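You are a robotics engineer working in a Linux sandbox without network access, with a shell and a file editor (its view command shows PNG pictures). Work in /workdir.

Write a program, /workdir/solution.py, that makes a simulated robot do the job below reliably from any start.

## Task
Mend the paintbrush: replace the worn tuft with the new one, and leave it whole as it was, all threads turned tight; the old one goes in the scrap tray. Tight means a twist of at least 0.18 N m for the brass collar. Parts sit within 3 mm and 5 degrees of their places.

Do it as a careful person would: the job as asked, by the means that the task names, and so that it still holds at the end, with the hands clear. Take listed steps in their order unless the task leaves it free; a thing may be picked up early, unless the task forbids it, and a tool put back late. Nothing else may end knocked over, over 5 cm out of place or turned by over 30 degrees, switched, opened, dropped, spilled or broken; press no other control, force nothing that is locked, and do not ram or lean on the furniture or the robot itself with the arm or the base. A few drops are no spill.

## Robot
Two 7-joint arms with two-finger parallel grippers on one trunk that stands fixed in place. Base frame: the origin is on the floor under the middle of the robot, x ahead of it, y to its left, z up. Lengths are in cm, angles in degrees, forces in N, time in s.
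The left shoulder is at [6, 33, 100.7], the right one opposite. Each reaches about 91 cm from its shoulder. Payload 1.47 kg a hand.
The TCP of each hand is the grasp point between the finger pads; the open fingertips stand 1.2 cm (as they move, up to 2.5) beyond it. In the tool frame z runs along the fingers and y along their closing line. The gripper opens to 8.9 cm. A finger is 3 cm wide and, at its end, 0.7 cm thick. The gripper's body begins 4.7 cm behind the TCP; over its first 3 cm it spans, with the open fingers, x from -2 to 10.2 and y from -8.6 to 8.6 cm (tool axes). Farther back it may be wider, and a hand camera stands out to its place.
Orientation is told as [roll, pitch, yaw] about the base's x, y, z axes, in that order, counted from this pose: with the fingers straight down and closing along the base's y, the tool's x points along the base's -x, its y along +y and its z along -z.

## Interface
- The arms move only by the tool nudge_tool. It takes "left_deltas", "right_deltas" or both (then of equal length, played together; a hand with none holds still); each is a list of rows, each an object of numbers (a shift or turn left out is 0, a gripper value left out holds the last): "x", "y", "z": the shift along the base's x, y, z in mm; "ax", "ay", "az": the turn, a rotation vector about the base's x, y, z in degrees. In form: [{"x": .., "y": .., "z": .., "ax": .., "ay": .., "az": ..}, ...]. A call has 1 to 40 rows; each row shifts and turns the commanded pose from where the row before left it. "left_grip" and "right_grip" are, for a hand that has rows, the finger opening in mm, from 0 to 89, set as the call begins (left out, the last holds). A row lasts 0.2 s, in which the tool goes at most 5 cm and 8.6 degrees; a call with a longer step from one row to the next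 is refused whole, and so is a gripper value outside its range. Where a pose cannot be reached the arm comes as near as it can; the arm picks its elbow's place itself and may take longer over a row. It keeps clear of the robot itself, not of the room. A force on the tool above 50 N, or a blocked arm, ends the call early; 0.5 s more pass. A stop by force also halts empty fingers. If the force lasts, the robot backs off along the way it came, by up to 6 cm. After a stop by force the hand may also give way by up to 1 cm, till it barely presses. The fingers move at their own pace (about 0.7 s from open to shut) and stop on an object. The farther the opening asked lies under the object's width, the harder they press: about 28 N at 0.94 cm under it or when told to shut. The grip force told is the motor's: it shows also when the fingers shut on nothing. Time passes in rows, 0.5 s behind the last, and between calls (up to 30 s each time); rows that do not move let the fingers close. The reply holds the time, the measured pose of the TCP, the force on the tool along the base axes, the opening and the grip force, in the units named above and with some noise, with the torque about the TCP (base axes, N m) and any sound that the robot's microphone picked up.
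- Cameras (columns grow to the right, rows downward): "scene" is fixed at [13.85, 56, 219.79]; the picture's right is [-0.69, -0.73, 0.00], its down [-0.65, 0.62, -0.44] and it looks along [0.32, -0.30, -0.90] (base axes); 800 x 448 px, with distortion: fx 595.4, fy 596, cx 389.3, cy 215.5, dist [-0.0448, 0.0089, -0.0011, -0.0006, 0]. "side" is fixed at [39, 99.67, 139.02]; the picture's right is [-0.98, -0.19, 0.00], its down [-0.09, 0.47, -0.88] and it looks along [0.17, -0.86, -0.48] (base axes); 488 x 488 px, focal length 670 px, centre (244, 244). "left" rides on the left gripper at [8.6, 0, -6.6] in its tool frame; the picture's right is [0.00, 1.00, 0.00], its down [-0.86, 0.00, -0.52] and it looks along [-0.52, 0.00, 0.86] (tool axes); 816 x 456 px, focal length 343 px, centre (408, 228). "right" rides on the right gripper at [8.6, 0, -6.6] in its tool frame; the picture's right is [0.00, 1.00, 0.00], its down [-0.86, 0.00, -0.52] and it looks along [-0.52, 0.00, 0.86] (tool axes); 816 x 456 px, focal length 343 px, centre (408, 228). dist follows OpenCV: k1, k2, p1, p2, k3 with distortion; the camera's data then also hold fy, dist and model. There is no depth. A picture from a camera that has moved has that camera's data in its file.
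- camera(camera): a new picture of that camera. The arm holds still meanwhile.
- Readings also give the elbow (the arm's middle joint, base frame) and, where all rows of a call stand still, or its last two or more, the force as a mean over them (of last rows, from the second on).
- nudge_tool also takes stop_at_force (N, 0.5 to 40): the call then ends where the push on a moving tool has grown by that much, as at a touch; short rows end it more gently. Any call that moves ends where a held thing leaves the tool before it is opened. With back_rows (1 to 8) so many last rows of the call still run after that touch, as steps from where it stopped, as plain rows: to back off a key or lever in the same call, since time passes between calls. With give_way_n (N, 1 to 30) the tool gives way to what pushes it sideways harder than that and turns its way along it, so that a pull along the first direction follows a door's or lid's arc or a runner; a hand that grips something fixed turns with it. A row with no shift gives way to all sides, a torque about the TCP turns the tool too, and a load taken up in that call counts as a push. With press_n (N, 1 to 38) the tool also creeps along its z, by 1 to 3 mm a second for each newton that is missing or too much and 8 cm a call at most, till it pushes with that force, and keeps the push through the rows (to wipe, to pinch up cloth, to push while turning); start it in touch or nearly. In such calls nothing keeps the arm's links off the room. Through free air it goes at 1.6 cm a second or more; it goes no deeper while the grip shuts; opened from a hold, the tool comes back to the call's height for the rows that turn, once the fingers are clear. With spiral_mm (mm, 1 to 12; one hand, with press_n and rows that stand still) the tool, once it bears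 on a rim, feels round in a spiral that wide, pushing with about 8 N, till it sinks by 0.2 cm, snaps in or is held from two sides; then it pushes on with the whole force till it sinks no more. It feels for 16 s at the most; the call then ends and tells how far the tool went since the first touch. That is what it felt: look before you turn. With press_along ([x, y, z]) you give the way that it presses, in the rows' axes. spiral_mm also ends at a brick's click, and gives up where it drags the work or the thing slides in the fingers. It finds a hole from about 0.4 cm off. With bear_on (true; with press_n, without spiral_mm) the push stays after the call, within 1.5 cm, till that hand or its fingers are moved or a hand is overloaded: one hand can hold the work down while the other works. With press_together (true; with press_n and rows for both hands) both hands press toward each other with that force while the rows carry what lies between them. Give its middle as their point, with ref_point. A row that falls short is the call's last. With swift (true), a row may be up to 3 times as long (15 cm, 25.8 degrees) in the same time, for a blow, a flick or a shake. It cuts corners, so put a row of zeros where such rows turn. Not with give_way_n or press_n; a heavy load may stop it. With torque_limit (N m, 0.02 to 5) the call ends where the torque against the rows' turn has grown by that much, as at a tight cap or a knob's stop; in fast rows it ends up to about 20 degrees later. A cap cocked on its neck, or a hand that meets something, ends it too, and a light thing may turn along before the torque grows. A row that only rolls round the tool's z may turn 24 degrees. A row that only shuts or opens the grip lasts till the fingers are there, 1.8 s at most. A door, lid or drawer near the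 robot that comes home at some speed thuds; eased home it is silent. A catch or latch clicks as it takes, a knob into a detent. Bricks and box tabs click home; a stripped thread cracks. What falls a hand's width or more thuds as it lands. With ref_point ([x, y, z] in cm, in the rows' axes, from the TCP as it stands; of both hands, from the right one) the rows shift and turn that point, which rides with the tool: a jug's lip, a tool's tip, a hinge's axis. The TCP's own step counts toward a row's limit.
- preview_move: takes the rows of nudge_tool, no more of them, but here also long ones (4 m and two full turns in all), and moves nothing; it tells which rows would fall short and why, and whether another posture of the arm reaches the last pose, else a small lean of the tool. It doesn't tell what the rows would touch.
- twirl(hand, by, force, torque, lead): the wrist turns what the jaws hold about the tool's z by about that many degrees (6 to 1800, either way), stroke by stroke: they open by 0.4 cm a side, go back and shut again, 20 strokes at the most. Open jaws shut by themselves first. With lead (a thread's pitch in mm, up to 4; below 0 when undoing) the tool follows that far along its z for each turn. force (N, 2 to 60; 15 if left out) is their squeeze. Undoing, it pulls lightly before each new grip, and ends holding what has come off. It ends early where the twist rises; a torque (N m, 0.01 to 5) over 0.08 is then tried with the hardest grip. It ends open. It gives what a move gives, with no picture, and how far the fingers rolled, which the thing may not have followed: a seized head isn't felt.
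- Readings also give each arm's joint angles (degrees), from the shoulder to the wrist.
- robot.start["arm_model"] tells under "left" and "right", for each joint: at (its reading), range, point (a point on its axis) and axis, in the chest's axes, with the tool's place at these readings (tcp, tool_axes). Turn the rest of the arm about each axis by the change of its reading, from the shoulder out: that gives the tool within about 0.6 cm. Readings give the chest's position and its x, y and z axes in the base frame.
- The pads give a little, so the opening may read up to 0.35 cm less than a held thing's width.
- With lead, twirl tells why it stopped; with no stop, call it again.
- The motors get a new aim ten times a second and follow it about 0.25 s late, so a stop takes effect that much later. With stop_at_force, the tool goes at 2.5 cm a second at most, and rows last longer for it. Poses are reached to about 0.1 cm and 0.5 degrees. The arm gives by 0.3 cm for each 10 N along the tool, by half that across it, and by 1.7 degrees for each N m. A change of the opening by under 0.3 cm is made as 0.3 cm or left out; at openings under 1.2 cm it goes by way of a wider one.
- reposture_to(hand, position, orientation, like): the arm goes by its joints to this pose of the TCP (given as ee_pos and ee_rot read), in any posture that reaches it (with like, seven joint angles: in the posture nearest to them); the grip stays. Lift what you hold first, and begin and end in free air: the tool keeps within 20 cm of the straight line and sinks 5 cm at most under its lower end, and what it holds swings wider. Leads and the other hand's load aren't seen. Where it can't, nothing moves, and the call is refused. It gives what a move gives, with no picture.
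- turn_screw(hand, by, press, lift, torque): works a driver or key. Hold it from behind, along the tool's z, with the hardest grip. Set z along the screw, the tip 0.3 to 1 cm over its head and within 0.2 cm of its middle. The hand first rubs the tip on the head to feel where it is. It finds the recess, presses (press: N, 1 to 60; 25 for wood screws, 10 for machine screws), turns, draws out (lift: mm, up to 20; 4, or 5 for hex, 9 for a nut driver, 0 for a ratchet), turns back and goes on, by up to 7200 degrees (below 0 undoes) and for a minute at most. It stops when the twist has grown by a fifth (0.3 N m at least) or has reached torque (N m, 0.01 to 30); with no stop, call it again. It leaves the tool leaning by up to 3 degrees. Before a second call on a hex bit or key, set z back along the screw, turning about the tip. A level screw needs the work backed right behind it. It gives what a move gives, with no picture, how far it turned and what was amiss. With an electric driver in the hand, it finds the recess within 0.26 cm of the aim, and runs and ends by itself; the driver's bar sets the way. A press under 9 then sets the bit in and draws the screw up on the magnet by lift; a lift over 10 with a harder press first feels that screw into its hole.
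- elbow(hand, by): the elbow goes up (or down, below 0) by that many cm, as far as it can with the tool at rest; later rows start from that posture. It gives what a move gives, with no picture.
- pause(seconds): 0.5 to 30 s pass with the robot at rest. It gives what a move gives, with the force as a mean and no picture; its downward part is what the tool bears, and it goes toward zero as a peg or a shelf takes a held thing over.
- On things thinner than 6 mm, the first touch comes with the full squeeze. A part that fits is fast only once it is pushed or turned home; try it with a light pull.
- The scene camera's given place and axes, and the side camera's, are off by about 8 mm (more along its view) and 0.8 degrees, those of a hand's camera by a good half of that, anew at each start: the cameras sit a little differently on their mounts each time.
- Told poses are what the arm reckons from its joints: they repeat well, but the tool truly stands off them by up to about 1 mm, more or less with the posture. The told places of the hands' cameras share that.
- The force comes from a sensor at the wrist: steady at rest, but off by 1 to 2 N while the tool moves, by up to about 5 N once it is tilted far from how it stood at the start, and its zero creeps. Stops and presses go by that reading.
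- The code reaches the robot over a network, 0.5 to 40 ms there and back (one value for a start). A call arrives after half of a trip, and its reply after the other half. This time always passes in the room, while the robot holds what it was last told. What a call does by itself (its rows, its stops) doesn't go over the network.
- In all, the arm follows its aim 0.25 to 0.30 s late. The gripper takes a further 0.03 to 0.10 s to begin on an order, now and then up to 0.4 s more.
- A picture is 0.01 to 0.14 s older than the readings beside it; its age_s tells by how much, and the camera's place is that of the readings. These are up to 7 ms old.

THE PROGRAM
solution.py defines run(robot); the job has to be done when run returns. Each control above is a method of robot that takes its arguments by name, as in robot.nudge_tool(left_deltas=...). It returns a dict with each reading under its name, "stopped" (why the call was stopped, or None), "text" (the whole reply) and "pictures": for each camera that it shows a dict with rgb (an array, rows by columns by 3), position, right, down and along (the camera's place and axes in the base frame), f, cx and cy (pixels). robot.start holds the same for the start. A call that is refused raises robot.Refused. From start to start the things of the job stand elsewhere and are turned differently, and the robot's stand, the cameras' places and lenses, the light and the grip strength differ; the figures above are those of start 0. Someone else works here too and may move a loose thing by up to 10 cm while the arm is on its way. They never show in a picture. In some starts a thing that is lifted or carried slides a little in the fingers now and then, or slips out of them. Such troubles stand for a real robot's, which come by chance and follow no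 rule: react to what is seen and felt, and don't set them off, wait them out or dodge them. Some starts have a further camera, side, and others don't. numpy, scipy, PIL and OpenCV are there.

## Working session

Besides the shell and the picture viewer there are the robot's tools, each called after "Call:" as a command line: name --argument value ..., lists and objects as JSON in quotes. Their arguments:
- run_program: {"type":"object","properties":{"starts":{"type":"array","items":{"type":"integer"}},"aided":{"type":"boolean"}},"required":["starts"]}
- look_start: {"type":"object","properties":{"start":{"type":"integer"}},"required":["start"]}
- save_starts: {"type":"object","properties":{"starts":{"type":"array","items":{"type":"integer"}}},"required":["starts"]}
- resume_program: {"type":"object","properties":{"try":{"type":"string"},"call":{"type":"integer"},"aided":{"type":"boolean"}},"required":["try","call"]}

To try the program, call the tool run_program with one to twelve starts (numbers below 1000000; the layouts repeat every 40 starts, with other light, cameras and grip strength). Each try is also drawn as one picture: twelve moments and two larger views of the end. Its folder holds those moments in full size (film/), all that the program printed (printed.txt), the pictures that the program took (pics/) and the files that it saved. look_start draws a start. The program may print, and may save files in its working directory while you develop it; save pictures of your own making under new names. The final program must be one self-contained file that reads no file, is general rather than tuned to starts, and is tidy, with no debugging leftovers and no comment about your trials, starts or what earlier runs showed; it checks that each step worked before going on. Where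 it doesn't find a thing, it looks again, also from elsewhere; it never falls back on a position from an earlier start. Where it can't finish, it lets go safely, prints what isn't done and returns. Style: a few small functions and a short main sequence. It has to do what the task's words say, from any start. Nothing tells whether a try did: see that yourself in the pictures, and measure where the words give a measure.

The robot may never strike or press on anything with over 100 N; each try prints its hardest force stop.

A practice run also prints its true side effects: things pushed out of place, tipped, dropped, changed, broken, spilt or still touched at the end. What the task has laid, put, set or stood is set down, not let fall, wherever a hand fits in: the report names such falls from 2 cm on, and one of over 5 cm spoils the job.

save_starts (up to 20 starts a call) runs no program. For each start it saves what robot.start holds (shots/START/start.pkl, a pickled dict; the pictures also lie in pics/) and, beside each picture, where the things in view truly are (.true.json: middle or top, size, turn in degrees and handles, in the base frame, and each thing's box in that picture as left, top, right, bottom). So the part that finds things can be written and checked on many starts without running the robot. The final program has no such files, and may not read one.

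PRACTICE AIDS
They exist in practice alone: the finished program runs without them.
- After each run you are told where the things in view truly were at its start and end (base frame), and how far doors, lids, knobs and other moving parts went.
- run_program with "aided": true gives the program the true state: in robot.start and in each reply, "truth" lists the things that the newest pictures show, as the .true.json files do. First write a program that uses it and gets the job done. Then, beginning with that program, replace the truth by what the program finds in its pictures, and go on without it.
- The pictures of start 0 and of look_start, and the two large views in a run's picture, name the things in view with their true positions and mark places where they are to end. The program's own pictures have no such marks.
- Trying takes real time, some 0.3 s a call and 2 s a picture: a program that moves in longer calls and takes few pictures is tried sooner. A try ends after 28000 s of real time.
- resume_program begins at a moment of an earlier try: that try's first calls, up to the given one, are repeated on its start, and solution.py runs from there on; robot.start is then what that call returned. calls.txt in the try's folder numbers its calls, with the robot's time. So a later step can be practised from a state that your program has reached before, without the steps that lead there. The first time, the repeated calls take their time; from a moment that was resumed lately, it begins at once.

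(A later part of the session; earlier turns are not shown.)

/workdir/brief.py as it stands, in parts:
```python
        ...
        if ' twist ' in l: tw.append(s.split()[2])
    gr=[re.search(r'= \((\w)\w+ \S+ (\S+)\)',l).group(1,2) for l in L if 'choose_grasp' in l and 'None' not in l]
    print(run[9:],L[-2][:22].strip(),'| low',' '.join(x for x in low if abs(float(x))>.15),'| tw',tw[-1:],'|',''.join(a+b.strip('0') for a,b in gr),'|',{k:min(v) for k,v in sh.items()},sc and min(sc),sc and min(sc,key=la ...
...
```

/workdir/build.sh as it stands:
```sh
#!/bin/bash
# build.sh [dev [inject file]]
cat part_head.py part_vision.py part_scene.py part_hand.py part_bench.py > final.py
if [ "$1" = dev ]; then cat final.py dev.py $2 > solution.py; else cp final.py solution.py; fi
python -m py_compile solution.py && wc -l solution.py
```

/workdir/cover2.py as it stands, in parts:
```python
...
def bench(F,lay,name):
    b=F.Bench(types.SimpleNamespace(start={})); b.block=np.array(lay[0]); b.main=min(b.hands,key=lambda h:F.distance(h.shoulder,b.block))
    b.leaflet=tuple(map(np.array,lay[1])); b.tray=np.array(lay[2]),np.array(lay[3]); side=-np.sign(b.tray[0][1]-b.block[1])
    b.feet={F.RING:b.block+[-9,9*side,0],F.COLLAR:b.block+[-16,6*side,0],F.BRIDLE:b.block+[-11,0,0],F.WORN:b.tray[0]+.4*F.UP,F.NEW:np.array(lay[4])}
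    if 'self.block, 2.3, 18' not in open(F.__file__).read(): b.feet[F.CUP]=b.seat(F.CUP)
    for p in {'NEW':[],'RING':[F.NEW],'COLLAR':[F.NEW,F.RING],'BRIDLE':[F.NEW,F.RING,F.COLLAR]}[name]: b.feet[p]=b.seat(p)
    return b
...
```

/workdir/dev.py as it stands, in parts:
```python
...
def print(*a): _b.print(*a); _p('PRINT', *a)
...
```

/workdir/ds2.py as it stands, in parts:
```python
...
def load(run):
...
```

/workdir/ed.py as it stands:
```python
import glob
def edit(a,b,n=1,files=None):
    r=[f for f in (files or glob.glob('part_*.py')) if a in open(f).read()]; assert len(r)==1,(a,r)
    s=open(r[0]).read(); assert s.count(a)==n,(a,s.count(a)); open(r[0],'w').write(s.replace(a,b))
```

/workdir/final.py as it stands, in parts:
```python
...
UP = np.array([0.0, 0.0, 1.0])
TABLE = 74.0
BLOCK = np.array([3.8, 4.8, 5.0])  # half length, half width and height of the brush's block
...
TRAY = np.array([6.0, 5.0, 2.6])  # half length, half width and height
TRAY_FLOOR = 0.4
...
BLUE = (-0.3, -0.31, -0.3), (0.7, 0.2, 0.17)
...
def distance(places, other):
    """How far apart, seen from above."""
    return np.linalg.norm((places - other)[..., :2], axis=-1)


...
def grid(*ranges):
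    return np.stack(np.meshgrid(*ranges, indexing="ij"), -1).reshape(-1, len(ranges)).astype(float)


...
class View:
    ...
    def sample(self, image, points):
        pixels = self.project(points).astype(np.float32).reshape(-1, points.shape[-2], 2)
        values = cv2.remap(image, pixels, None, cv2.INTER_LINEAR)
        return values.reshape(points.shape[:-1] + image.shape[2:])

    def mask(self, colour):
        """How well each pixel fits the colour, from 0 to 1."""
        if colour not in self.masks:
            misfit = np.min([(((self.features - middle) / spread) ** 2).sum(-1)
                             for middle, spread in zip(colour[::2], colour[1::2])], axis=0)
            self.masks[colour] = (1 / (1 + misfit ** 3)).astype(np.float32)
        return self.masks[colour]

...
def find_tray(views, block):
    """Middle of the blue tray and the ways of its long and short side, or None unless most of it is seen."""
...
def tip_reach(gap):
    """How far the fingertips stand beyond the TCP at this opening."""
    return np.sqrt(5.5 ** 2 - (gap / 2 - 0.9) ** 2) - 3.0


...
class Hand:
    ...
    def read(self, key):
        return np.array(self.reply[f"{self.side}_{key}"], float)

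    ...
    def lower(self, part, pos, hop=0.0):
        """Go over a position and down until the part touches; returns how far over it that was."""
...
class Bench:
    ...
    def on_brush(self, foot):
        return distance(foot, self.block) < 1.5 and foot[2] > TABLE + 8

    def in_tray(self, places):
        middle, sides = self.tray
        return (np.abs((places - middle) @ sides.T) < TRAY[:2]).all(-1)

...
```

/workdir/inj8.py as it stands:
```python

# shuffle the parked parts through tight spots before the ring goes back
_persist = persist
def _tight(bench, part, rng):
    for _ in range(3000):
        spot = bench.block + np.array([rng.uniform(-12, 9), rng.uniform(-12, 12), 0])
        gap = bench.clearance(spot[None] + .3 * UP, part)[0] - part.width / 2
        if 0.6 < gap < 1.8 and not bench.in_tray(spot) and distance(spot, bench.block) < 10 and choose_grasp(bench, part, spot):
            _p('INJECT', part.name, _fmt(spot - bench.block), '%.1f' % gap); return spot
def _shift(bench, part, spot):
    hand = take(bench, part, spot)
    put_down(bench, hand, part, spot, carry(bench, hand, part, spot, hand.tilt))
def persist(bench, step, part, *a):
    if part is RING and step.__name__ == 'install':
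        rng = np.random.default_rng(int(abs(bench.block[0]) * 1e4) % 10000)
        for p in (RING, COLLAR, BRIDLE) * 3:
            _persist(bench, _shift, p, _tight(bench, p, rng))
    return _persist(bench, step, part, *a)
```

```bash
cd /workdir && python - <<'EOF'
import glob,re
for f in sorted(glob.glob('runs/*/debug.txt')):
    L=open(f).read().split('\n')
    for i,l in enumerate(L):
        if '> put_on' in l or '> put_down' in l:
            for m in L[i+1:i+4]:
                if '< lower' in m:
                    try: v=float(m.split()[-1])
                    except: break
                    if abs(v)>0.22: 
                        nxt=[x.split()[-1] for x in L[i+1:i+40] if '< lower' in x][:4]
                        print(f[5:-10], re.sub(' +',' ',l)[:50], v, nxt if 'put_on' in l else '')
                    break
EOF
```

```text
016_start15  227.7 > put_on right new tuft [64.91, -9.03, 84.5 -0.52 ['-0.52', '-0.03', '0.06']
016_start16  141.5 > put_down right brass collar parking 0.32 
016_start16  236.2 > put_on right new tuft [59.97, -9.0, 84.5] -0.41 ['-0.41', '0.07']
016_start31  268.0 > put_on right new tuft [60.0, 1.02, 84.5] -0.29 ['-0.29', '-0.09', '-0.03']
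016_start35  230.8 > put_on left new tuft [65.03, 6.02, 84.5] 0.64 ['0.64', '0.02', '-0.10', '-0.02']
017_start41  137.8 > put_down left brass collar parking 0.32 
017_start48  239.3 > put_on right new tuft [65.06, -3.96, 84.5 0.82 ['0.82', '0.83', '0.84', '0.03']
017_start48  324.7 > put_on right brass collar [64.98, -4.06,  1.32 ['1.32', '1.39', '-0.06', '0.01']
017_start59  330.8 > put_on right brass collar [60.07, -8.95,  1.15 ['1.15', '-0.13']
017_start62  254.6 > put_on right new tuft [60.12, 1.04, 84.5] 0.82 ['0.82', '0.81', '0.81', '0.80']
017_start66  305.2 > put_on right brass collar [65.23, -8.93,  0.32 ['0.32', '-0.04']
017_start70  233.6 > put_on right new tuft [59.99, -9.12, 84.5 0.79 ['0.79', '0.04', '-0.06', '0.90']
017_start70  306.1 > put_on right brass collar [59.98, -9.13,  0.9 ['0.90', '-0.01']
017_start79  294.3 > put_on left new tuft [64.91, 0.98, 84.5] 0.81 ['0.81', '0.02', '0.08', '1.45']
017_start79  362.8 > put_on left brass collar [64.99, 0.99, 85 1.45 ['1.45', '0.02', '-0.07']
018_start54  304.6 > put_on left brass collar clamp ring 1.44 ['1.44', '1.39', '1.37', '1.29']
020_start110  138.6 > put_down right brass collar parking 0.63 
020_start110  233.9 > put_on right new tuft handle 0.75 ['0.75', '0.73', '0.74', '0.69']
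020_start112  263.2 > put_on right new tuft handle 0.8 ['0.80', '0.05', '0.04', '1.28']
020_start112  343.0 > put_on left brass collar clamp ring 1.28 ['1.28', '-0.04']
020_start114  300.1 > put_on right brass collar clamp ring 1.32 ['1.32', '0.01', '0.00']
020_start120  131.0 > put_down left brass collar parking 0.24 
020_start120  295.7 > put_on left brass collar clamp ring 0.62 ['0.62']
020_start122  298.1 > put_on left brass collar clamp ring 1.44 ['1.44', '1.46', '1.43', '1.45']
020_start124  317.6 > put_on left brass collar clamp ring 1.42 ['1.42', '1.37', '0.01']
021_start119  324.6 > put_on left brass collar clamp ring 1.36 ['1.36', '1.43', '1.42', '1.43']
026_start110  239.1 > put_on right new tuft handle 0.76 ['0.76', '-0.05', '0.06', '-0.01']
027_start205  415.2 > put_on right brass collar clamp ring 0.39 ['0.39', '-0.05']
029_start1009  244.5 > put_on left new tuft handle 0.32 ['0.32', '-0.01', '-0.06']
033_start316  672.0 > put_on right new tuft handle 0.78 ['0.78', '0.78', '0.78', '0.79']
034_start332  155.5 > put_down left brass collar [57.99, -9.89, 0.51 
034_start332  403.5 > put_on left brass collar clamp ring 1.22 ['1.22', '1.41', '1.37', '1.38']
034_start334  309.1 > put_on left brass collar clamp ring 1.42 ['1.42', '-0.01', '-0.05']
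034_start341  148.9 > put_down left brass collar [51.02, -8.07, 0.52 
036_start2002  281.2 > put_down left brass collar [48.96, -8.7,  0.31 
037_start410  560.6 > put_on right new tuft handle 0.79 ['0.79', '0.74', '0.05', '-0.08']
037_start411  909.6 > put_down left clamp ring [55.07, 9.0, 74. 1.78 
037_start411  924.9 > put_down left clamp ring [55.07, 9.0, 74. 1.74 
037_start413  560.9 > put_on right new tuft handle 0.79 ['0.79', '0.74', '0.71', '0.74']
037_start415  522.3 > put_down right brass collar [51.11, -16.9 0.29 
038_start416  321.0 > put_on right brass collar clamp ring 0.42 ['0.42']
038_start418  151.2 > put_down left brass collar [53.85, -10.1, 0.79 
038_start419  465.1 > put_on right twine bridle brass collar -0.3 ['-0.30']
039_start420  153.1 > put_down left brass collar [57.01, -10.96 0.49 
039_start420  321.3 > put_on left clamp ring new tuft -0.51 ['-0.51', '-0.02']
039_start420  530.6 > put_on left twine bridle brass collar -0.34 ['-0.34']
039_start421  243.3 > put_down left worn tuft [50.5, 18.97, 74. 0.71 
039_start421  372.6 > put_on left brass collar clamp ring 1.74 ['1.74', '0.75']
039_start426  242.7 > put_on right new tuft handle 0.85 ['0.85', '0.05', '-0.04', '0.21']
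046_start2044  339.4 > put_on left brass collar clamp ring 1.41 ['1.41', '1.31', '1.45', '-0.02']
046_start2049  243.6 > put_on left new tuft handle 0.86 ['0.86', '0.85', '0.84', '0.85']
046_start2049  406.5 > put_on left new tuft handle 0.75 ['0.75', '0.72', '0.75', '-0.03']
046_start2049  487.3 > put_on left brass collar clamp ring 1.4 ['1.40', '-0.03']
048_start2049  780.0 > put_on left brass collar clamp ring 1.31 ['1.31', '-0.09']
049_start2026  209.5 > put_down right worn tuft [56.19, 6.61, 74 0.43 
049_start2026  785.1 > put_on right brass collar clamp ring 1.05 ['1.05', '1.38', '1.42', '1.44']
049_start2033  489.3 > put_down left brass collar [53.91, -9.98, 4.94 
049_start2033  552.4 > put_down right brass collar [53.91, -9.98 5.23 
049_start2033  571.4 > put_down right brass collar [46.07, -7.12 0.31 
049_start2033  943.6 > put_down right twine bridle [67.15, -8.55 0.36 
049_start2033 1034.5 > put_on right brass collar clamp ring 1.43 ['1.43', '1.43', '-0.03', '0.00']
049_start2040  764.4 > put_down left twine bridle [62.56, -1.52, 4.29 
049_start2047  521.5 > put_down left brass collar [52.83, -2.66, 4.27 
049_start2047  586.3 > put_down left brass collar [52.83, -2.66, 3.71 
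049_start2047  649.6 > put_down left brass collar [52.83, -2.66, 3.99 
049_start2047  712.2 > put_down left brass collar [52.83, -2.66, 4.29 
049_start2047  774.7 > put_down left brass collar [52.83, -2.66, 3.68 
049_start2047  839.7 > put_down left brass collar [52.83, -2.66, 4.25 
049_start2047  905.5 > put_down left brass collar [52.83, -2.66, 3.76 
049_start2047  969.0 > put_down left brass collar [52.83, -2.66, 3.98 
049_start2047 1030.6 > put_down left brass collar [52.83, -2.66, 4.27 
049_start2047 1092.5 > put_down left brass collar [52.83, -2.66, 3.67 
050_start2003  589.3 > put_down right clamp ring [57.98, -3.77,  0.84 
050_start2039  262.2 > put_on right new tuft handle 1.32 ['1.32', '1.35', '1.35', '1.35']
050_start2039  396.9 > put_down right new tuft [52.0, -16.01, 74 1.3 
050_start2039  572.1 > put_on left new tuft handle 0.78 ['0.78', '0.00', '-0.02', '0.15']
```

```bash
cd /workdir && ./build.sh && cat > traytest.py <<'EOF'
exec(open('ds2.py').read())
import sys
from multiprocessing import Pool
def find_tray2(views, block):
    xs, ys = np.arange(-28, 22, 0.25), np.arange(-36, 36, 0.25)
    points = block + grid(xs, ys, [0]).reshape(len(xs), len(ys), 3)
    blue = np.max([np.minimum(*(view.sample(view.mask(BLUE), points + height * UP) for height in (0.2, TRAY[2] - 0.2)))
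                   for view in views], axis=0) > 0.5
    _, labels, stats, _ = cv2.connectedComponentsWithStats(blue.astype(np.uint8))
    if len(stats) < 2:
        return None
    patch = points[labels == 1 + stats[1:, cv2.CC_STAT_AREA].argmax()]
    middle, sides, heading = cv2.minAreaRect(patch[:, :2].astype(np.float32))
    return np.array([*middle, TABLE]), heading + 90 * (sides[1] > sides[0]), sorted(sides)
def one(run):
    try: L=load(os.path.basename(run))
    except Exception as e: return None
    S=[l for l in L if l['tag']=='survey' and l['t']>8]
    if len(S)<4: return None
    side=S[-1]['side']; S=[l for l in S if l['side']==side][-4:]
    later=[l for l in L if l['side']==side and any(l['mount'])]
    if not later: return None
    T={}
    for l in S: T.update(l['truth'])
    if 'scrap tray' not in T or 'twine bridle' not in T: return None
    for l in S: l['mount']=later[0]['mount']
    V=[view(l) for l in S]; b=np.r_[T['twine bridle']['centre'][:2],74]; t=T['scrap tray']
    out=[]
    for vs in (V,V[:1]):
        a=find_tray(vs,b); c=find_tray2(vs,b)
        out.append([*(a[0][:2]-t['centre'][:2] if a else [np.nan]*2), (np.degrees(np.arctan2(a[1][0][1],a[1][0][0]))-t['yaw']+90)%180-90 if a else np.nan,
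                *(c[0][:2]-t['centre'][:2] if c else [np.nan]*2), (c[1]-t['yaw']+90)%180-90 if c else np.nan, *(c[2] if c else [0,0])])
    return os.path.basename(run), out
if __name__=='__main__':
    runs=[r for r in sorted(glob.glob('runs/0[2345]*')) if os.path.exists(r+'/log.json') and r[5:8]>='027']
    with Pool(4) as p: R=[r for r in p.map(one,runs) if r]
    A=np.array([r[1] for r in R]); print(A.shape)
    np.set_printoptions(precision=2,suppress=True,linewidth=150)
    for k in 0,1:
        print(np.isnan(A[:,k]).sum(0)); print(np.nanpercentile(A[:,k],[0,5,25,50,75,95,100],axis=0))
EOF
nproc; time python traytest.py
```

```text
1007 solution.py
2
(53, 2, 8)
[0 0 0 0 0 0 0 0]
[[-0.66 -0.38 -0.87 -0.23 -0.11 -0.97  9.03 11.8 ]
 [-0.48  0.29 -0.74 -0.21 -0.05 -0.55  9.99 11.93]
 [-0.28  0.48 -0.24 -0.13  0.03 -0.24 10.07 12.06]
 [-0.19  0.59  0.04 -0.05  0.1   0.05 10.11 12.16]
 [ 0.01  0.68  0.19  0.05  0.17  0.38 10.15 12.25]
 [ 0.26  0.84  0.58  0.15  0.26  1.4  10.27 12.42]
 [ 0.31  0.98  2.    0.56  0.32  2.64 10.44 12.5 ]]
[1 1 1 0 0 0 0 0]
[[-0.15 -0.46 -1.43 -0.73 -0.94 -1.04  7.73  9.54]
 [ 0.05 -0.32 -0.42 -0.66 -0.86 -0.54  8.01  9.96]
 [ 0.11  0.27 -0.04 -0.4  -0.72 -0.1   8.7  10.43]
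 [ 0.22  0.43  0.06 -0.15 -0.21  0.13  9.22 11.01]
 [ 0.36  0.5   0.47  0.07  0.14  0.87  9.58 11.66]
 [ 0.52  0.63  0.98  0.37  0.31  2.69  9.95 11.96]
 [ 0.65  0.72  4.    0.98  0.9  89.56 10.09 12.01]]
real	0m15.666s
user	0m26.832s
sys	0m2.841s
```

```bash
cd /workdir && mkdir -p old050 && cp part_*.py final.py old050/ && python - <<'EOF'
from ed import edit
edit('''    points = block + grid(xs, ys, [TRAY[2] / 2]).reshape(len(xs), len(ys), 3)
    blue = np.max([view.sample(view.mask(BLUE), points) for view in views], axis=0) > 0.5
''','''    points = block + grid(xs, ys, [0.2]).reshape(len(xs), len(ys), 3)
    foot_and_rim = np.array([points, points + (TRAY[2] - 0.4) * UP])
    blue = np.max([view.sample(view.mask(BLUE), foot_and_rim).min(0) for view in views], axis=0) > 0.5
''')
edit("if not (9 < min(sides) and 11 < max(sides) < 17):","if not (8.7 < min(sides) and 10.7 < max(sides) < 15):")
edit('''    finger = (0, tip_reach(gap)), (0.8, tip_reach(gap)), (0, 0), (1.5, 0), (3.2, -1.5), (4.2, -3), (4.2, -4.7)
    fingers = [(x, side * (gap / 2 + y), z) for side in (1, -1) for x in (-1.5, 0, 1.5)
               for y, z in finger]
''','''    tip = tip_reach(gap)
    finger = [(0, tip), (0, 0), *np.linspace((0.8, tip), (1.6, 0), 5), (2.4, -0.8), (3.2, -1.5), (4.2, -3),
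              (4.2, -4.7)]
    fingers = [(x, side * (gap / 2 + y), z) for side in (1, -1) for x in (-1.5, 0, 1.5) for y, z in finger]
''')
edit('''        middle, sides = self.tray
        rim = [spot for spot in grid(*[np.linspace(-1, 1, 7)] * 2) if max(abs(spot)) == 1]
        posts = [(middle + (spot * TRAY[:2]) @ sides, 0.5, TRAY[2]) for spot in rim]
        posts += [(foot, other.bodies[0][0], foot[2] - TABLE + other.height)
                  for other, foot in self.feet.items()
                  if other is not part and (brush or not self.on_brush(foot))]
        places, radii, heights = map(np.array, zip(*posts))
        beside = distance(points[..., None, :], places) - radii
        above = points[..., None, 2] - TABLE - heights
        from_block = np.linalg.norm(np.maximum(np.abs(points - self.block) - BLOCK, 0), axis=-1)
        foot, back = self.leaflet
        before_leaflet = (foot - points) @ (0.88 * back - 0.47 * UP)
        return np.min([np.maximum(beside, above).min(-1), from_block, before_leaflet], axis=0)
''','''        heights = points[..., 2]
        from_parts = [np.maximum(distance(points, foot) - other.bodies[0][0], heights - foot[2] - other.height)
                      for other, foot in self.feet.items()
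                      if other is not part and (brush or not self.on_brush(foot))]
        from_tray = np.maximum(abs(self.outside_tray(points)) - 0.3, heights - TABLE - TRAY[2])
        from_block = np.linalg.norm(np.maximum(np.abs(points - self.block) - BLOCK, 0), axis=-1)
        line, back = self.leaflet
        from_leaflet = (line - points) @ (0.88 * back - 0.47 * UP)
        return np.min([*from_parts, from_tray, from_block, from_leaflet], axis=0)
''')
edit('''    def in_tray(self, places):
        middle, sides = self.tray
        return (np.abs((places - middle) @ sides.T) < TRAY[:2]).all(-1)
''','''    def outside_tray(self, places):
        """How far outside the tray's rim, seen from above; negative inside it."""
        middle, sides = self.tray
        return (np.abs((places - middle) @ sides.T) - TRAY[:2]).max(-1)
''')
edit("self.in_tray(places) * TRAY_FLOOR","(self.outside_tray(places) < 0) * TRAY_FLOOR")
edit("& ~bench.in_tray(spots)]","& (bench.outside_tray(spots) > 0)]")
edit("hop=0.4","hop=1.0")
edit("if hand.lower(part, tcp) > 1.5:","if hand.lower(part, tcp) > 1.9:")
EOF
./build.sh; awk 'length>110' final.py; sed -i 's/not bench.in_tray(spot)/bench.outside_tray(spot) > 0/' inj8.py; cat cover.py cover2.py
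```

```text
1006 solution.py
        from_parts = [np.maximum(distance(points, foot) - other.bodies[0][0], heights - foot[2] - other.height)
import os,sys
os.environ['OMP_NUM_THREADS']='1'
import numpy as np,importlib.util,types,cv2
from multiprocessing import Pool
def mod(p):
    sp=importlib.util.spec_from_file_location('m',p); m=importlib.util.module_from_spec(sp); sp.loader.exec_module(m); return m
M={'old':mod('old040/final.py'),'new':mod('final.py')}
def job(a):
    key,name,bx,by=a; F=M[key]; part=getattr(F,name)
    b=F.Bench(types.SimpleNamespace(start={})); b.block=np.array([bx,by,74.]); b.main=min(b.hands,key=lambda h:F.distance(h.shoulder,b.block))
    b.tray=b.block+[-4.3,14,0],F.level(-63+np.array([0,90])); b.leaflet=b.block+[14,0,0],F.level(0.)
    b.feet={F.RING:b.block+[-9,-9,0],F.COLLAR:b.block+[0,-12,0],F.BRIDLE:b.block+[-11,0,0],F.WORN:b.tray[0]+.4*F.UP,F.NEW:b.seat(F.NEW)}
    for p in {'RING':[],'COLLAR':[F.RING],'BRIDLE':[F.RING,F.COLLAR]}[name]: b.feet[p]=b.seat(p)
    home=b.feet[part]; out=[]
    for d in F.grid(np.arange(-10,10.1,1.25),np.arange(-10,10.1,1.25),[0]):
        if np.linalg.norm(d)>10: continue
        p=home+d; b.feet[part]=p
        gap=b.clearance(p[None]+.3*F.UP,part)[0]-part.width/2
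        if gap<.5 or b.in_tray(p) or p[0]<42: continue
        g=F.choose_grasp(b,part,b.seat(part)); out.append((*(p-b.block)[:2],gap,g is not None))
    return a,np.array(out)
with Pool() as p:
    for a,o in p.imap(job,[(k,n,*xy) for xy in ((60,11),(65,-9)) for n in ('RING','COLLAR','BRIDLE') for k in sys.argv[1:]]):
        bad=o[o[:,3]==0]; print(a,len(o),'none:',len(bad),np.round(bad[:,:3],1).tolist()[:12])
"""Share of fallen poses that can be gripped."""
import os,sys,re,glob
os.environ['OMP_NUM_THREADS']='1'
import numpy as np,importlib.util,types,pickle
from multiprocessing import Pool
def mod(p):
    sp=importlib.util.spec_from_file_location('m',p); m=importlib.util.module_from_spec(sp); sp.loader.exec_module(m); return m
M=[mod(p) for p in sys.argv[2:]]
LAY=[]
for f in sorted(glob.glob('runs/03[89]*/debug.txt')+glob.glob('runs/049*/debug.txt')):
    t=open(f).read()
    try: LAY.append([eval(re.search(p,t)[1].replace('] [','],[')) for p in (r'< calibrate.*= \(\[.*?\] (\[.*?\])\)',r'find_leaflet.*= (\(.*\))',r'find_tray.*= \((\[.*?\]) ',r'find_tray.*= \(\[.*?\] (\[\[.*\]\])',r'find_part.*= (\[.*?\])')])
    except Exception as e: pass
def bench(F,lay,name):
    b=F.Bench(types.SimpleNamespace(start={})); b.block=np.array(lay[0]); b.main=min(b.hands,key=lambda h:F.distance(h.shoulder,b.block))
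    b.leaflet=tuple(map(np.array,lay[1])); b.tray=np.array(lay[2]),np.array(lay[3]); side=-np.sign(b.tray[0][1]-b.block[1])
    b.feet={F.RING:b.block+[-9,9*side,0],F.COLLAR:b.block+[-16,6*side,0],F.BRIDLE:b.block+[-11,0,0],F.WORN:b.tray[0]+.4*F.UP,F.NEW:np.array(lay[4])}
    if 'self.block, 2.3, 18' not in open(F.__file__).read(): b.feet[F.CUP]=b.seat(F.CUP)
    for p in {'NEW':[],'RING':[F.NEW],'COLLAR':[F.NEW,F.RING],'BRIDLE':[F.NEW,F.RING,F.COLLAR]}[name]: b.feet[p]=b.seat(p)
    return b
def job(a):
    name,k=a; rng=np.random.default_rng(k); lay=LAY[k%len(LAY)]; F=M[-1]; b=bench(F,lay,name); part=getattr(F,name)
    while True:
        mid=b.feet[part]+rng.uniform()*(b.block-b.feet[part])+[*rng.normal(0,5,2),0]; axis=F.level(rng.uniform(0,360))
        foot=mid-part.height/2*axis+F.resting(part,axis)*F.UP
        if b.clearance(foot+np.linspace(0,part.height,4)[:,None]*axis,part).min()>part.bodies[0][0] and not b.in_tray(mid) and mid[0]>42: break
    out=[]
    for F in M:
        try: F.choose_turn(bench(F,lay,name),getattr(F,name),foot,axis); out.append(1)
        except (F.Failure,F.Setback): out.append(0)
    return out,np.round([*(mid-b.block)[:2],b.block[0]]).astype(int).tolist()
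if __name__=='__main__':
    with Pool() as p:
        for name in 'NEW','COLLAR','BRIDLE':
            R=p.map(job,[(name,k) for k in range(int(sys.argv[1]))]); print(name,len(LAY),np.mean([r[0] for r in R],0),[r[1] for r in R if not r[0][-1]][:14])
```

```bash
cd /workdir && python - <<'EOF'
from ed import edit
edit('''        heights = points[..., 2]
        from_parts = [np.maximum(distance(points, foot) - other.bodies[0][0], heights - foot[2] - other.height)
''','''        z = points[..., 2]
        from_parts = [np.maximum(distance(points, foot) - other.bodies[0][0], z - foot[2] - other.height)
''')
edit("heights - TABLE - TRAY[2])","z - TABLE - TRAY[2])")
EOF
./build.sh; awk 'length>110' final.py
sed -i 's/b.in_tray(p)/(np.abs((p-b.tray[0])@b.tray[1].T)<F.TRAY[:2]).all()/; s/F.NEW:b.seat(F.NEW)}/F.NEW:b.seat(F.NEW),F.CUP:b.seat(F.CUP)}/; s#old040/final.py#old050/final.py#' cover.py
sed -i 's/b.in_tray(mid)/b.outside_tray(mid)<0/' cover2.py
time python cover.py new
```

```text
1006 solution.py
('new', 'RING', 60, 11) 135 none: 0 []
('new', 'COLLAR', 60, 11) 158 none: 0 []
('new', 'BRIDLE', 60, 11) 134 none: 1 [[-6.0, 2.5, 0.6]]
('new', 'RING', 65, -9) 136 none: 0 []
('new', 'COLLAR', 65, -9) 158 none: 0 []
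('new', 'BRIDLE', 65, -9) 153 none: 1 [[-6.0, 2.5, 0.6]]
real	3m20.281s
user	6m28.378s
sys	0m0.171s
```

```bash
cd /workdir && python - <<'EOF'
s=open('inj8.py').read()
s=s.replace("            _persist(bench, _shift, p, _tight(bench, p, rng))","            spot = _tight(bench, p, rng)\n            if spot is not None: _persist(bench, _shift, p, spot)").replace("range(3000)","range(6000)")
open('inj8.py','w').write(s)
s=open('brief.py').read()
s=s.replace("if 'choose_grasp' in l and 'None' not in l]","if '< choose_grasp' in l and 'None' not in l]")
open('brief.py','w').write(s)
EOF
./build.sh dev inj8.py
```

```text
1111 solution.py
```

Call:
run_program --starts '[2039,2049,2003,2026,2033,2047]' --aided true

```text
start 2039: the program ran to its end; ended at 987 s after 575 calls; force stops 0; side effects: none; picture: runs/053_start2039/film.png
truly, at the start (base frame, cm): new tuft middle [69.0, -6.9, 77.7], turned 72.0 degrees; twine bridle middle [65.0, 1.0, 87.9], turned -90.0 degrees; brass collar middle [65.0, 1.0, 85.8], turned -90.0 degrees; worn tuft middle [65.0, 1.0, 88.2], turned -90.0 degrees; scrap tray top [62.9, 17.3, 74.4], turned -104.0 degrees
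truly, at the end (base frame, cm): new tuft middle [65.0, 1.0, 88.2], turned -21.0 degrees; twine bridle middle [64.9, 1.0, 87.9], turned 163.0 degrees; brass collar middle [65.0, 1.0, 85.8], turned 172.0 degrees; worn tuft middle [63.0, 17.5, 78.1], turned -74.0 degrees; scrap tray top [62.9, 17.3, 74.4], turned -104.0 degrees; madder red t-shirt middle [53.2, 50.4, 76.6], its own corners (two of the hem, then the upper outer ends) [[55.0, 49.6, 74.1], [51.6, 55.5, 74.1], [49.4, 59.1, 74.5], [59.8, 43.1, 74.1]], the middle of its top edge [53.2, 61.9, 74.1], 24% lying open; brush stock middle [56.1, -43.0, 75.1], turned -90.0 degrees; locking peg middle [69.1, -45.1, 76.5], turned -90.0 degrees; locking peg middle [69.1, -36.9, 76.5], turned -90.0 degrees; short cane middle [73.7, -49.2, 77.8], turned -90.0 degrees; short cane middle [73.7, -45.1, 77.8], turned -90.0 degrees; short cane middle [73.7, -41.0, 77.8], turned -90.0 degrees; short cane middle [73.7, -36.9, 77.8], turned -90.0 degrees; short cane middle [73.7, -32.8, 77.8], turned -90.0 degrees; brush yoke middle [57.0, -78.0, 74.5], turned -87.0 degrees; rake brush leaflet middle [89.4, -60.0, 87.3], turned -90.0 degrees
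Trying again: the twine bridle is not where it was.
The brush is mended.

start 2049: the program ran to its end; ended at 1155 s after 647 calls; force stops 1, the hardest at 50 N; side effects: mop knot on the floor; picture: runs/053_start2049/film.png
truly, at the start (base frame, cm): new tuft middle [67.5, 13.0, 77.7], turned 5.0 degrees; twine bridle middle [60.0, 11.0, 87.9], turned -90.0 degrees; brass collar middle [60.0, 11.0, 85.8], turned -90.0 degrees; worn tuft middle [60.0, 11.0, 88.2], turned -90.0 degrees; scrap tray top [55.7, 23.7, 74.4], turned -63.0 degrees; scrap tray middle [55.7, 23.7, 75.3], turned -63.0 degrees; paintbrush handle middle [60.0, 11.0, 79.9], turned -90.0 degrees; madder red t-shirt middle [48.2, 60.4, 76.6], its own corners (two of the hem, then the upper outer ends) [[50.0, 59.7, 74.1], [46.6, 65.5, 74.1], [44.4, 69.1, 74.5], [54.8, 53.1, 74.1]], the middle of its top edge [48.1, 71.9, 74.1], 24% lying open; brush stock middle [51.1, -33.0, 75.1], turned -90.0 degrees; short cane middle [68.7, -22.8, 77.8], turned -90.0 degrees
truly, at the end (base frame, cm): new tuft middle [43.6, 4.9, 1.2], turned -100.0 degrees; clamp ring middle [60.0, 11.3, 85.7], turned 142.0 degrees; twine bridle middle [59.0, 3.0, 74.9], turned -161.0 degrees; brass collar middle [51.8, 12.6, 75.1], turned 126.0 degrees; worn tuft middle [55.5, 24.0, 78.1], turned -74.0 degrees; scrap tray top [55.8, 23.8, 74.4], turned -63.0 degrees; madder red t-shirt middle [48.2, 60.4, 76.6], its own corners (two of the hem, then the upper outer ends) [[50.0, 59.7, 74.1], [46.6, 65.5, 74.1], [44.4, 69.1, 74.5], [54.8, 53.1, 74.1]], the middle of its top edge [48.1, 71.9, 74.1], 24% lying open; brush stock middle [51.1, -33.0, 75.1], turned -90.0 degrees; locking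 peg middle [64.1, -35.1, 76.5], turned -90.0 degrees; short cane middle [68.7, -39.2, 77.8], turned -90.0 degrees; brush yoke middle [52.0, -68.0, 74.5], turned -87.0 degrees; short cane middle [68.7, -35.1, 77.8], turned -90.0 degrees; short cane middle [68.7, -31.0, 77.8], turned -90.0 degrees; locking peg middle [64.1, -26.9, 76.5], turned -90.0 degrees; short cane middle [68.7, -26.9, 77.8], turned -90.0 degrees; scrap tray middle [55.8, 23.8, 75.3], turned -63.0 degrees
Trying again: the brass collar is not where it was.
Trying again: the clamp ring is out of reach.
Trying again: the new tuft is not in its place.
Trying again: the new tuft is not in its place.
Trying again: the new tuft is not in its place.
Trying again: the new tuft is not in its place.
Trying again: the new tuft is not in its place.
Trying again: the new tuft is not in its place.
Trying again: the new tuft is not in its place.
Trying again: the new tuft is not in its place.
Trying again: the new tuft is not in its place.
Stopped: the clamp ring could not be handled. Not done: put back the clamp ring; screw the brass collar tight; put back the twine bridle.

start 2003: the program ran to its end; ended at 1004 s after 558 calls; force stops 0; side effects: none; picture: runs/053_start2003/film.png
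truly, at the start (base frame, cm): new tuft middle [57.0, 11.2, 77.7], turned 137.0 degrees; twine bridle middle [65.0, 1.0, 87.9], turned -90.0 degrees; brass collar middle [65.0, 1.0, 85.8], turned -90.0 degrees; worn tuft middle [65.0, 1.0, 88.2], turned -90.0 degrees; scrap tray top [67.1, 19.8, 74.4], turned -92.0 degrees; scrap tray middle [67.1, 19.8, 75.3], turned -92.0 degrees; paintbrush handle middle [65.0, 1.0, 79.9], turned -90.0 degrees; madder red t-shirt middle [53.2, 50.4, 76.6], its own corners (two of the hem, then the upper outer ends) [[55.0, 49.6, 74.1], [51.6, 55.5, 74.1], [49.4, 59.1, 74.5], [59.8, 43.1, 74.1]], the middle of its top edge [53.2, 61.9, 74.1], 24% lying open
truly, at the end (base frame, cm): new tuft middle [65.0, 1.0, 88.2], turned 133.0 degrees; twine bridle middle [64.9, 1.0, 87.9], turned 135.0 degrees; brass collar middle [65.0, 1.0, 85.8], turned 166.0 degrees; worn tuft middle [67.3, 20.1, 78.1], turned -73.0 degrees; scrap tray top [67.1, 19.8, 74.4], turned -92.0 degrees; madder red t-shirt middle [53.2, 50.4, 76.6], its own corners (two of the hem, then the upper outer ends) [[55.0, 49.6, 74.1], [51.6, 55.5, 74.1], [49.4, 59.1, 74.5], [59.8, 43.1, 74.1]], the middle of its top edge [53.2, 61.9, 74.1], 24% lying open; brush stock middle [56.1, -43.0, 75.1], turned -90.0 degrees; locking peg middle [69.1, -45.1, 76.5], turned -90.0 degrees; locking peg middle [69.1, -36.9, 76.5], turned -90.0 degrees; short cane middle [73.7, -49.2, 77.8], turned -90.0 degrees; short cane middle [73.7, -45.1, 77.8], turned -90.0 degrees; short cane middle [73.7, -41.0, 77.8], turned -90.0 degrees; short cane middle [73.7, -36.9, 77.8], turned -90.0 degrees; short cane middle [73.7, -32.8, 77.8], turned -90.0 degrees; brush yoke middle [57.0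, -78.0, 74.5], turned -87.0 degrees; scrap tray middle [67.1, 19.8, 75.3], turned -92.0 degrees
Trying again: the brass collar slipped out.
The brush is mended.

start 2026: the program ran to its end; ended at 1017 s after 577 calls; force stops 0; side effects: none; picture: runs/053_start2026/film.png
truly, at the start (base frame, cm): new tuft middle [50.9, -8.1, 77.7], turned 85.0 degrees; twine bridle middle [65.0, -9.0, 87.9], turned -90.0 degrees; brass collar middle [65.0, -9.0, 85.8], turned -90.0 degrees; worn tuft middle [65.0, -9.0, 88.2], turned -90.0 degrees; scrap tray top [56.5, 6.4, 74.4], turned -76.0 degrees; scrap tray middle [56.5, 6.4, 75.3], turned -76.0 degrees
truly, at the end (base frame, cm): new tuft middle [65.0, -9.0, 88.2], turned 76.0 degrees; clamp ring middle [65.1, -9.0, 86.1], turned -163.0 degrees; twine bridle middle [65.0, -9.0, 87.9], turned 71.0 degrees; brass collar middle [65.0, -9.0, 85.8], turned -98.0 degrees; worn tuft middle [56.4, 6.5, 78.1], turned -75.0 degrees; scrap tray top [56.5, 6.4, 74.4], turned -76.0 degrees; madder red t-shirt middle [53.2, 40.4, 76.6], its own corners (two of the hem, then the upper outer ends) [[55.0, 39.6, 74.1], [51.6, 45.5, 74.1], [49.4, 49.1, 74.5], [59.8, 33.1, 74.1]], the middle of its top edge [53.2, 51.9, 74.1], 24% lying open; brush stock middle [56.1, -53.0, 75.1], turned -90.0 degrees; locking peg middle [69.1, -46.9, 76.5], turned -90.0 degrees; locking peg middle [69.1, -55.1, 76.5], turned -90.0 degrees; short cane middle [73.7, -51.0, 77.8], turned -90.0 degrees; short cane middle [73.7, -46.9, 77.8], turned -90.0 degrees; short cane middle [73.7, -55.1, 77.8], turned -90.0 degrees; short cane middle [73.7, -42.8, 77.8], turned -90.0 degrees; short cane middle [73.7, -59.2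, 77.8], turned -90.0 degrees
Trying again: the brass collar slipped out.
Trying again: the brass collar is not where it was.
The brush is mended.

start 2033: the program ran to its end; ended at 1023 s after 619 calls; force stops 0; side effects: none; picture: runs/053_start2033/film.png
truly, at the start (base frame, cm): new tuft middle [53.7, -17.0, 77.7], turned -63.0 degrees; twine bridle middle [60.0, -4.0, 87.9], turned -90.0 degrees; brass collar middle [60.0, -4.0, 85.8], turned -90.0 degrees; worn tuft middle [60.0, -4.0, 88.2], turned -90.0 degrees; scrap tray top [51.8, 9.2, 74.4], turned -54.0 degrees; paintbrush handle middle [60.0, -4.0, 79.9], turned -90.0 degrees; scrap tray middle [51.8, 9.2, 75.3], turned -54.0 degrees; locking peg middle [64.1, -41.9, 76.5], turned -90.0 degrees; short cane middle [68.7, -37.8, 77.8], turned -90.0 degrees
truly, at the end (base frame, cm): new tuft middle [60.0, -3.9, 88.2], turned -56.0 degrees; clamp ring middle [60.0, -3.9, 86.1], turned 130.0 degrees; twine bridle middle [60.0, -4.0, 87.9], turned -153.0 degrees; brass collar middle [60.0, -4.0, 85.8], turned -110.0 degrees; worn tuft middle [51.7, 9.3, 78.1], turned -74.0 degrees; scrap tray top [51.8, 9.2, 74.4], turned -54.0 degrees; madder red t-shirt middle [48.2, 45.4, 76.6], its own corners (two of the hem, then the upper outer ends) [[50.0, 44.7, 74.1], [46.6, 50.5, 74.1], [44.4, 54.1, 74.5], [54.8, 38.1, 74.1]], the middle of its top edge [48.2, 56.9, 74.1], 24% lying open; brush stock middle [51.1, -48.0, 75.1], turned -90.0 degrees; locking peg middle [64.1, -50.1, 76.5], turned -90.0 degrees; locking peg middle [64.1, -41.9, 76.5], turned -90.0 degrees; short cane middle [68.7, -50.1, 77.8], turned -90.0 degrees; short cane middle [68.7, -46.0,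 77.8], turned -90.0 degrees; short cane middle [68.7, -54.2, 77.8], turned -90.0 degrees; short cane middle [68.7, -41.9, 77.8], turned -90.0 degrees; short cane middle [68.7, -37.8, 77.8], turned -90.0 degrees; rake brush leaflet middle [84.4, -65.0, 87.3], turned -90.0 degrees
Trying again: the brass collar slipped out.
Trying again: the brass collar slipped out.
The brush is mended.

start 2047: the program ran to its end; ended at 961 s after 556 calls; force stops 0; side effects: none; picture: runs/053_start2047/film.png
truly, at the start (base frame, cm): new tuft middle [60.5, 10.1, 77.7], turned -170.0 degrees; twine bridle middle [60.0, 1.0, 87.9], turned -90.0 degrees; brass collar middle [60.0, 1.0, 85.8], turned -90.0 degrees; worn tuft middle [60.0, 1.0, 88.2], turned -90.0 degrees; scrap tray top [57.8, -13.2, 74.4], turned -160.0 degrees; scrap tray middle [57.8, -13.2, 75.3], turned -160.0 degrees; paintbrush handle middle [60.0, 1.0, 79.9], turned -90.0 degrees; locking peg middle [64.1, -36.9, 76.5], turned -90.0 degrees; brush stock middle [51.1, -43.0, 75.1], turned -90.0 degrees; short cane middle [68.7, -32.8, 77.8], turned -90.0 degrees; short cane middle [68.7, -36.9, 77.8], turned -90.0 degrees
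truly, at the end (base frame, cm): new tuft middle [60.0, 1.0, 88.2], turned -70.0 degrees; twine bridle middle [60.0, 0.9, 87.9], turned 82.0 degrees; brass collar middle [60.0, 1.0, 85.8], turned 59.0 degrees; worn tuft middle [57.6, -13.1, 78.1], turned -140.0 degrees; scrap tray top [57.8, -13.2, 74.4], turned -160.0 degrees; madder red t-shirt middle [48.2, 50.4, 76.6], its own corners (two of the hem, then the upper outer ends) [[50.0, 49.7, 74.1], [46.6, 55.5, 74.1], [44.4, 59.1, 74.5], [54.8, 43.1, 74.1]], the middle of its top edge [48.1, 61.9, 74.1], 24% lying open; brush stock middle [51.1, -43.0, 75.1], turned -90.0 degrees; locking peg middle [64.1, -45.1, 76.5], turned -90.0 degrees; short cane middle [68.7, -49.2, 77.8], turned -90.0 degrees; short cane middle [68.7, -45.1, 77.8], turned -90.0 degrees; locking peg middle [64.1, -36.9, 76.5], turned -90.0 degrees; short cane middle [68.7, -41.0, 77.8], turned -90.0 degrees; short cane middle [68.7, -36.9, 77.8], turned -90.0 degrees; short cane middle [68.7, -32.8, 77.8], turned -90.0 degrees; brush yoke middle [52.0, -78.0, 74.5], turned -87.0 degrees; rake brush leaflet middle [84.4, -60.0, 87.3], turned -90.0 degrees
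The brush is mended.
```

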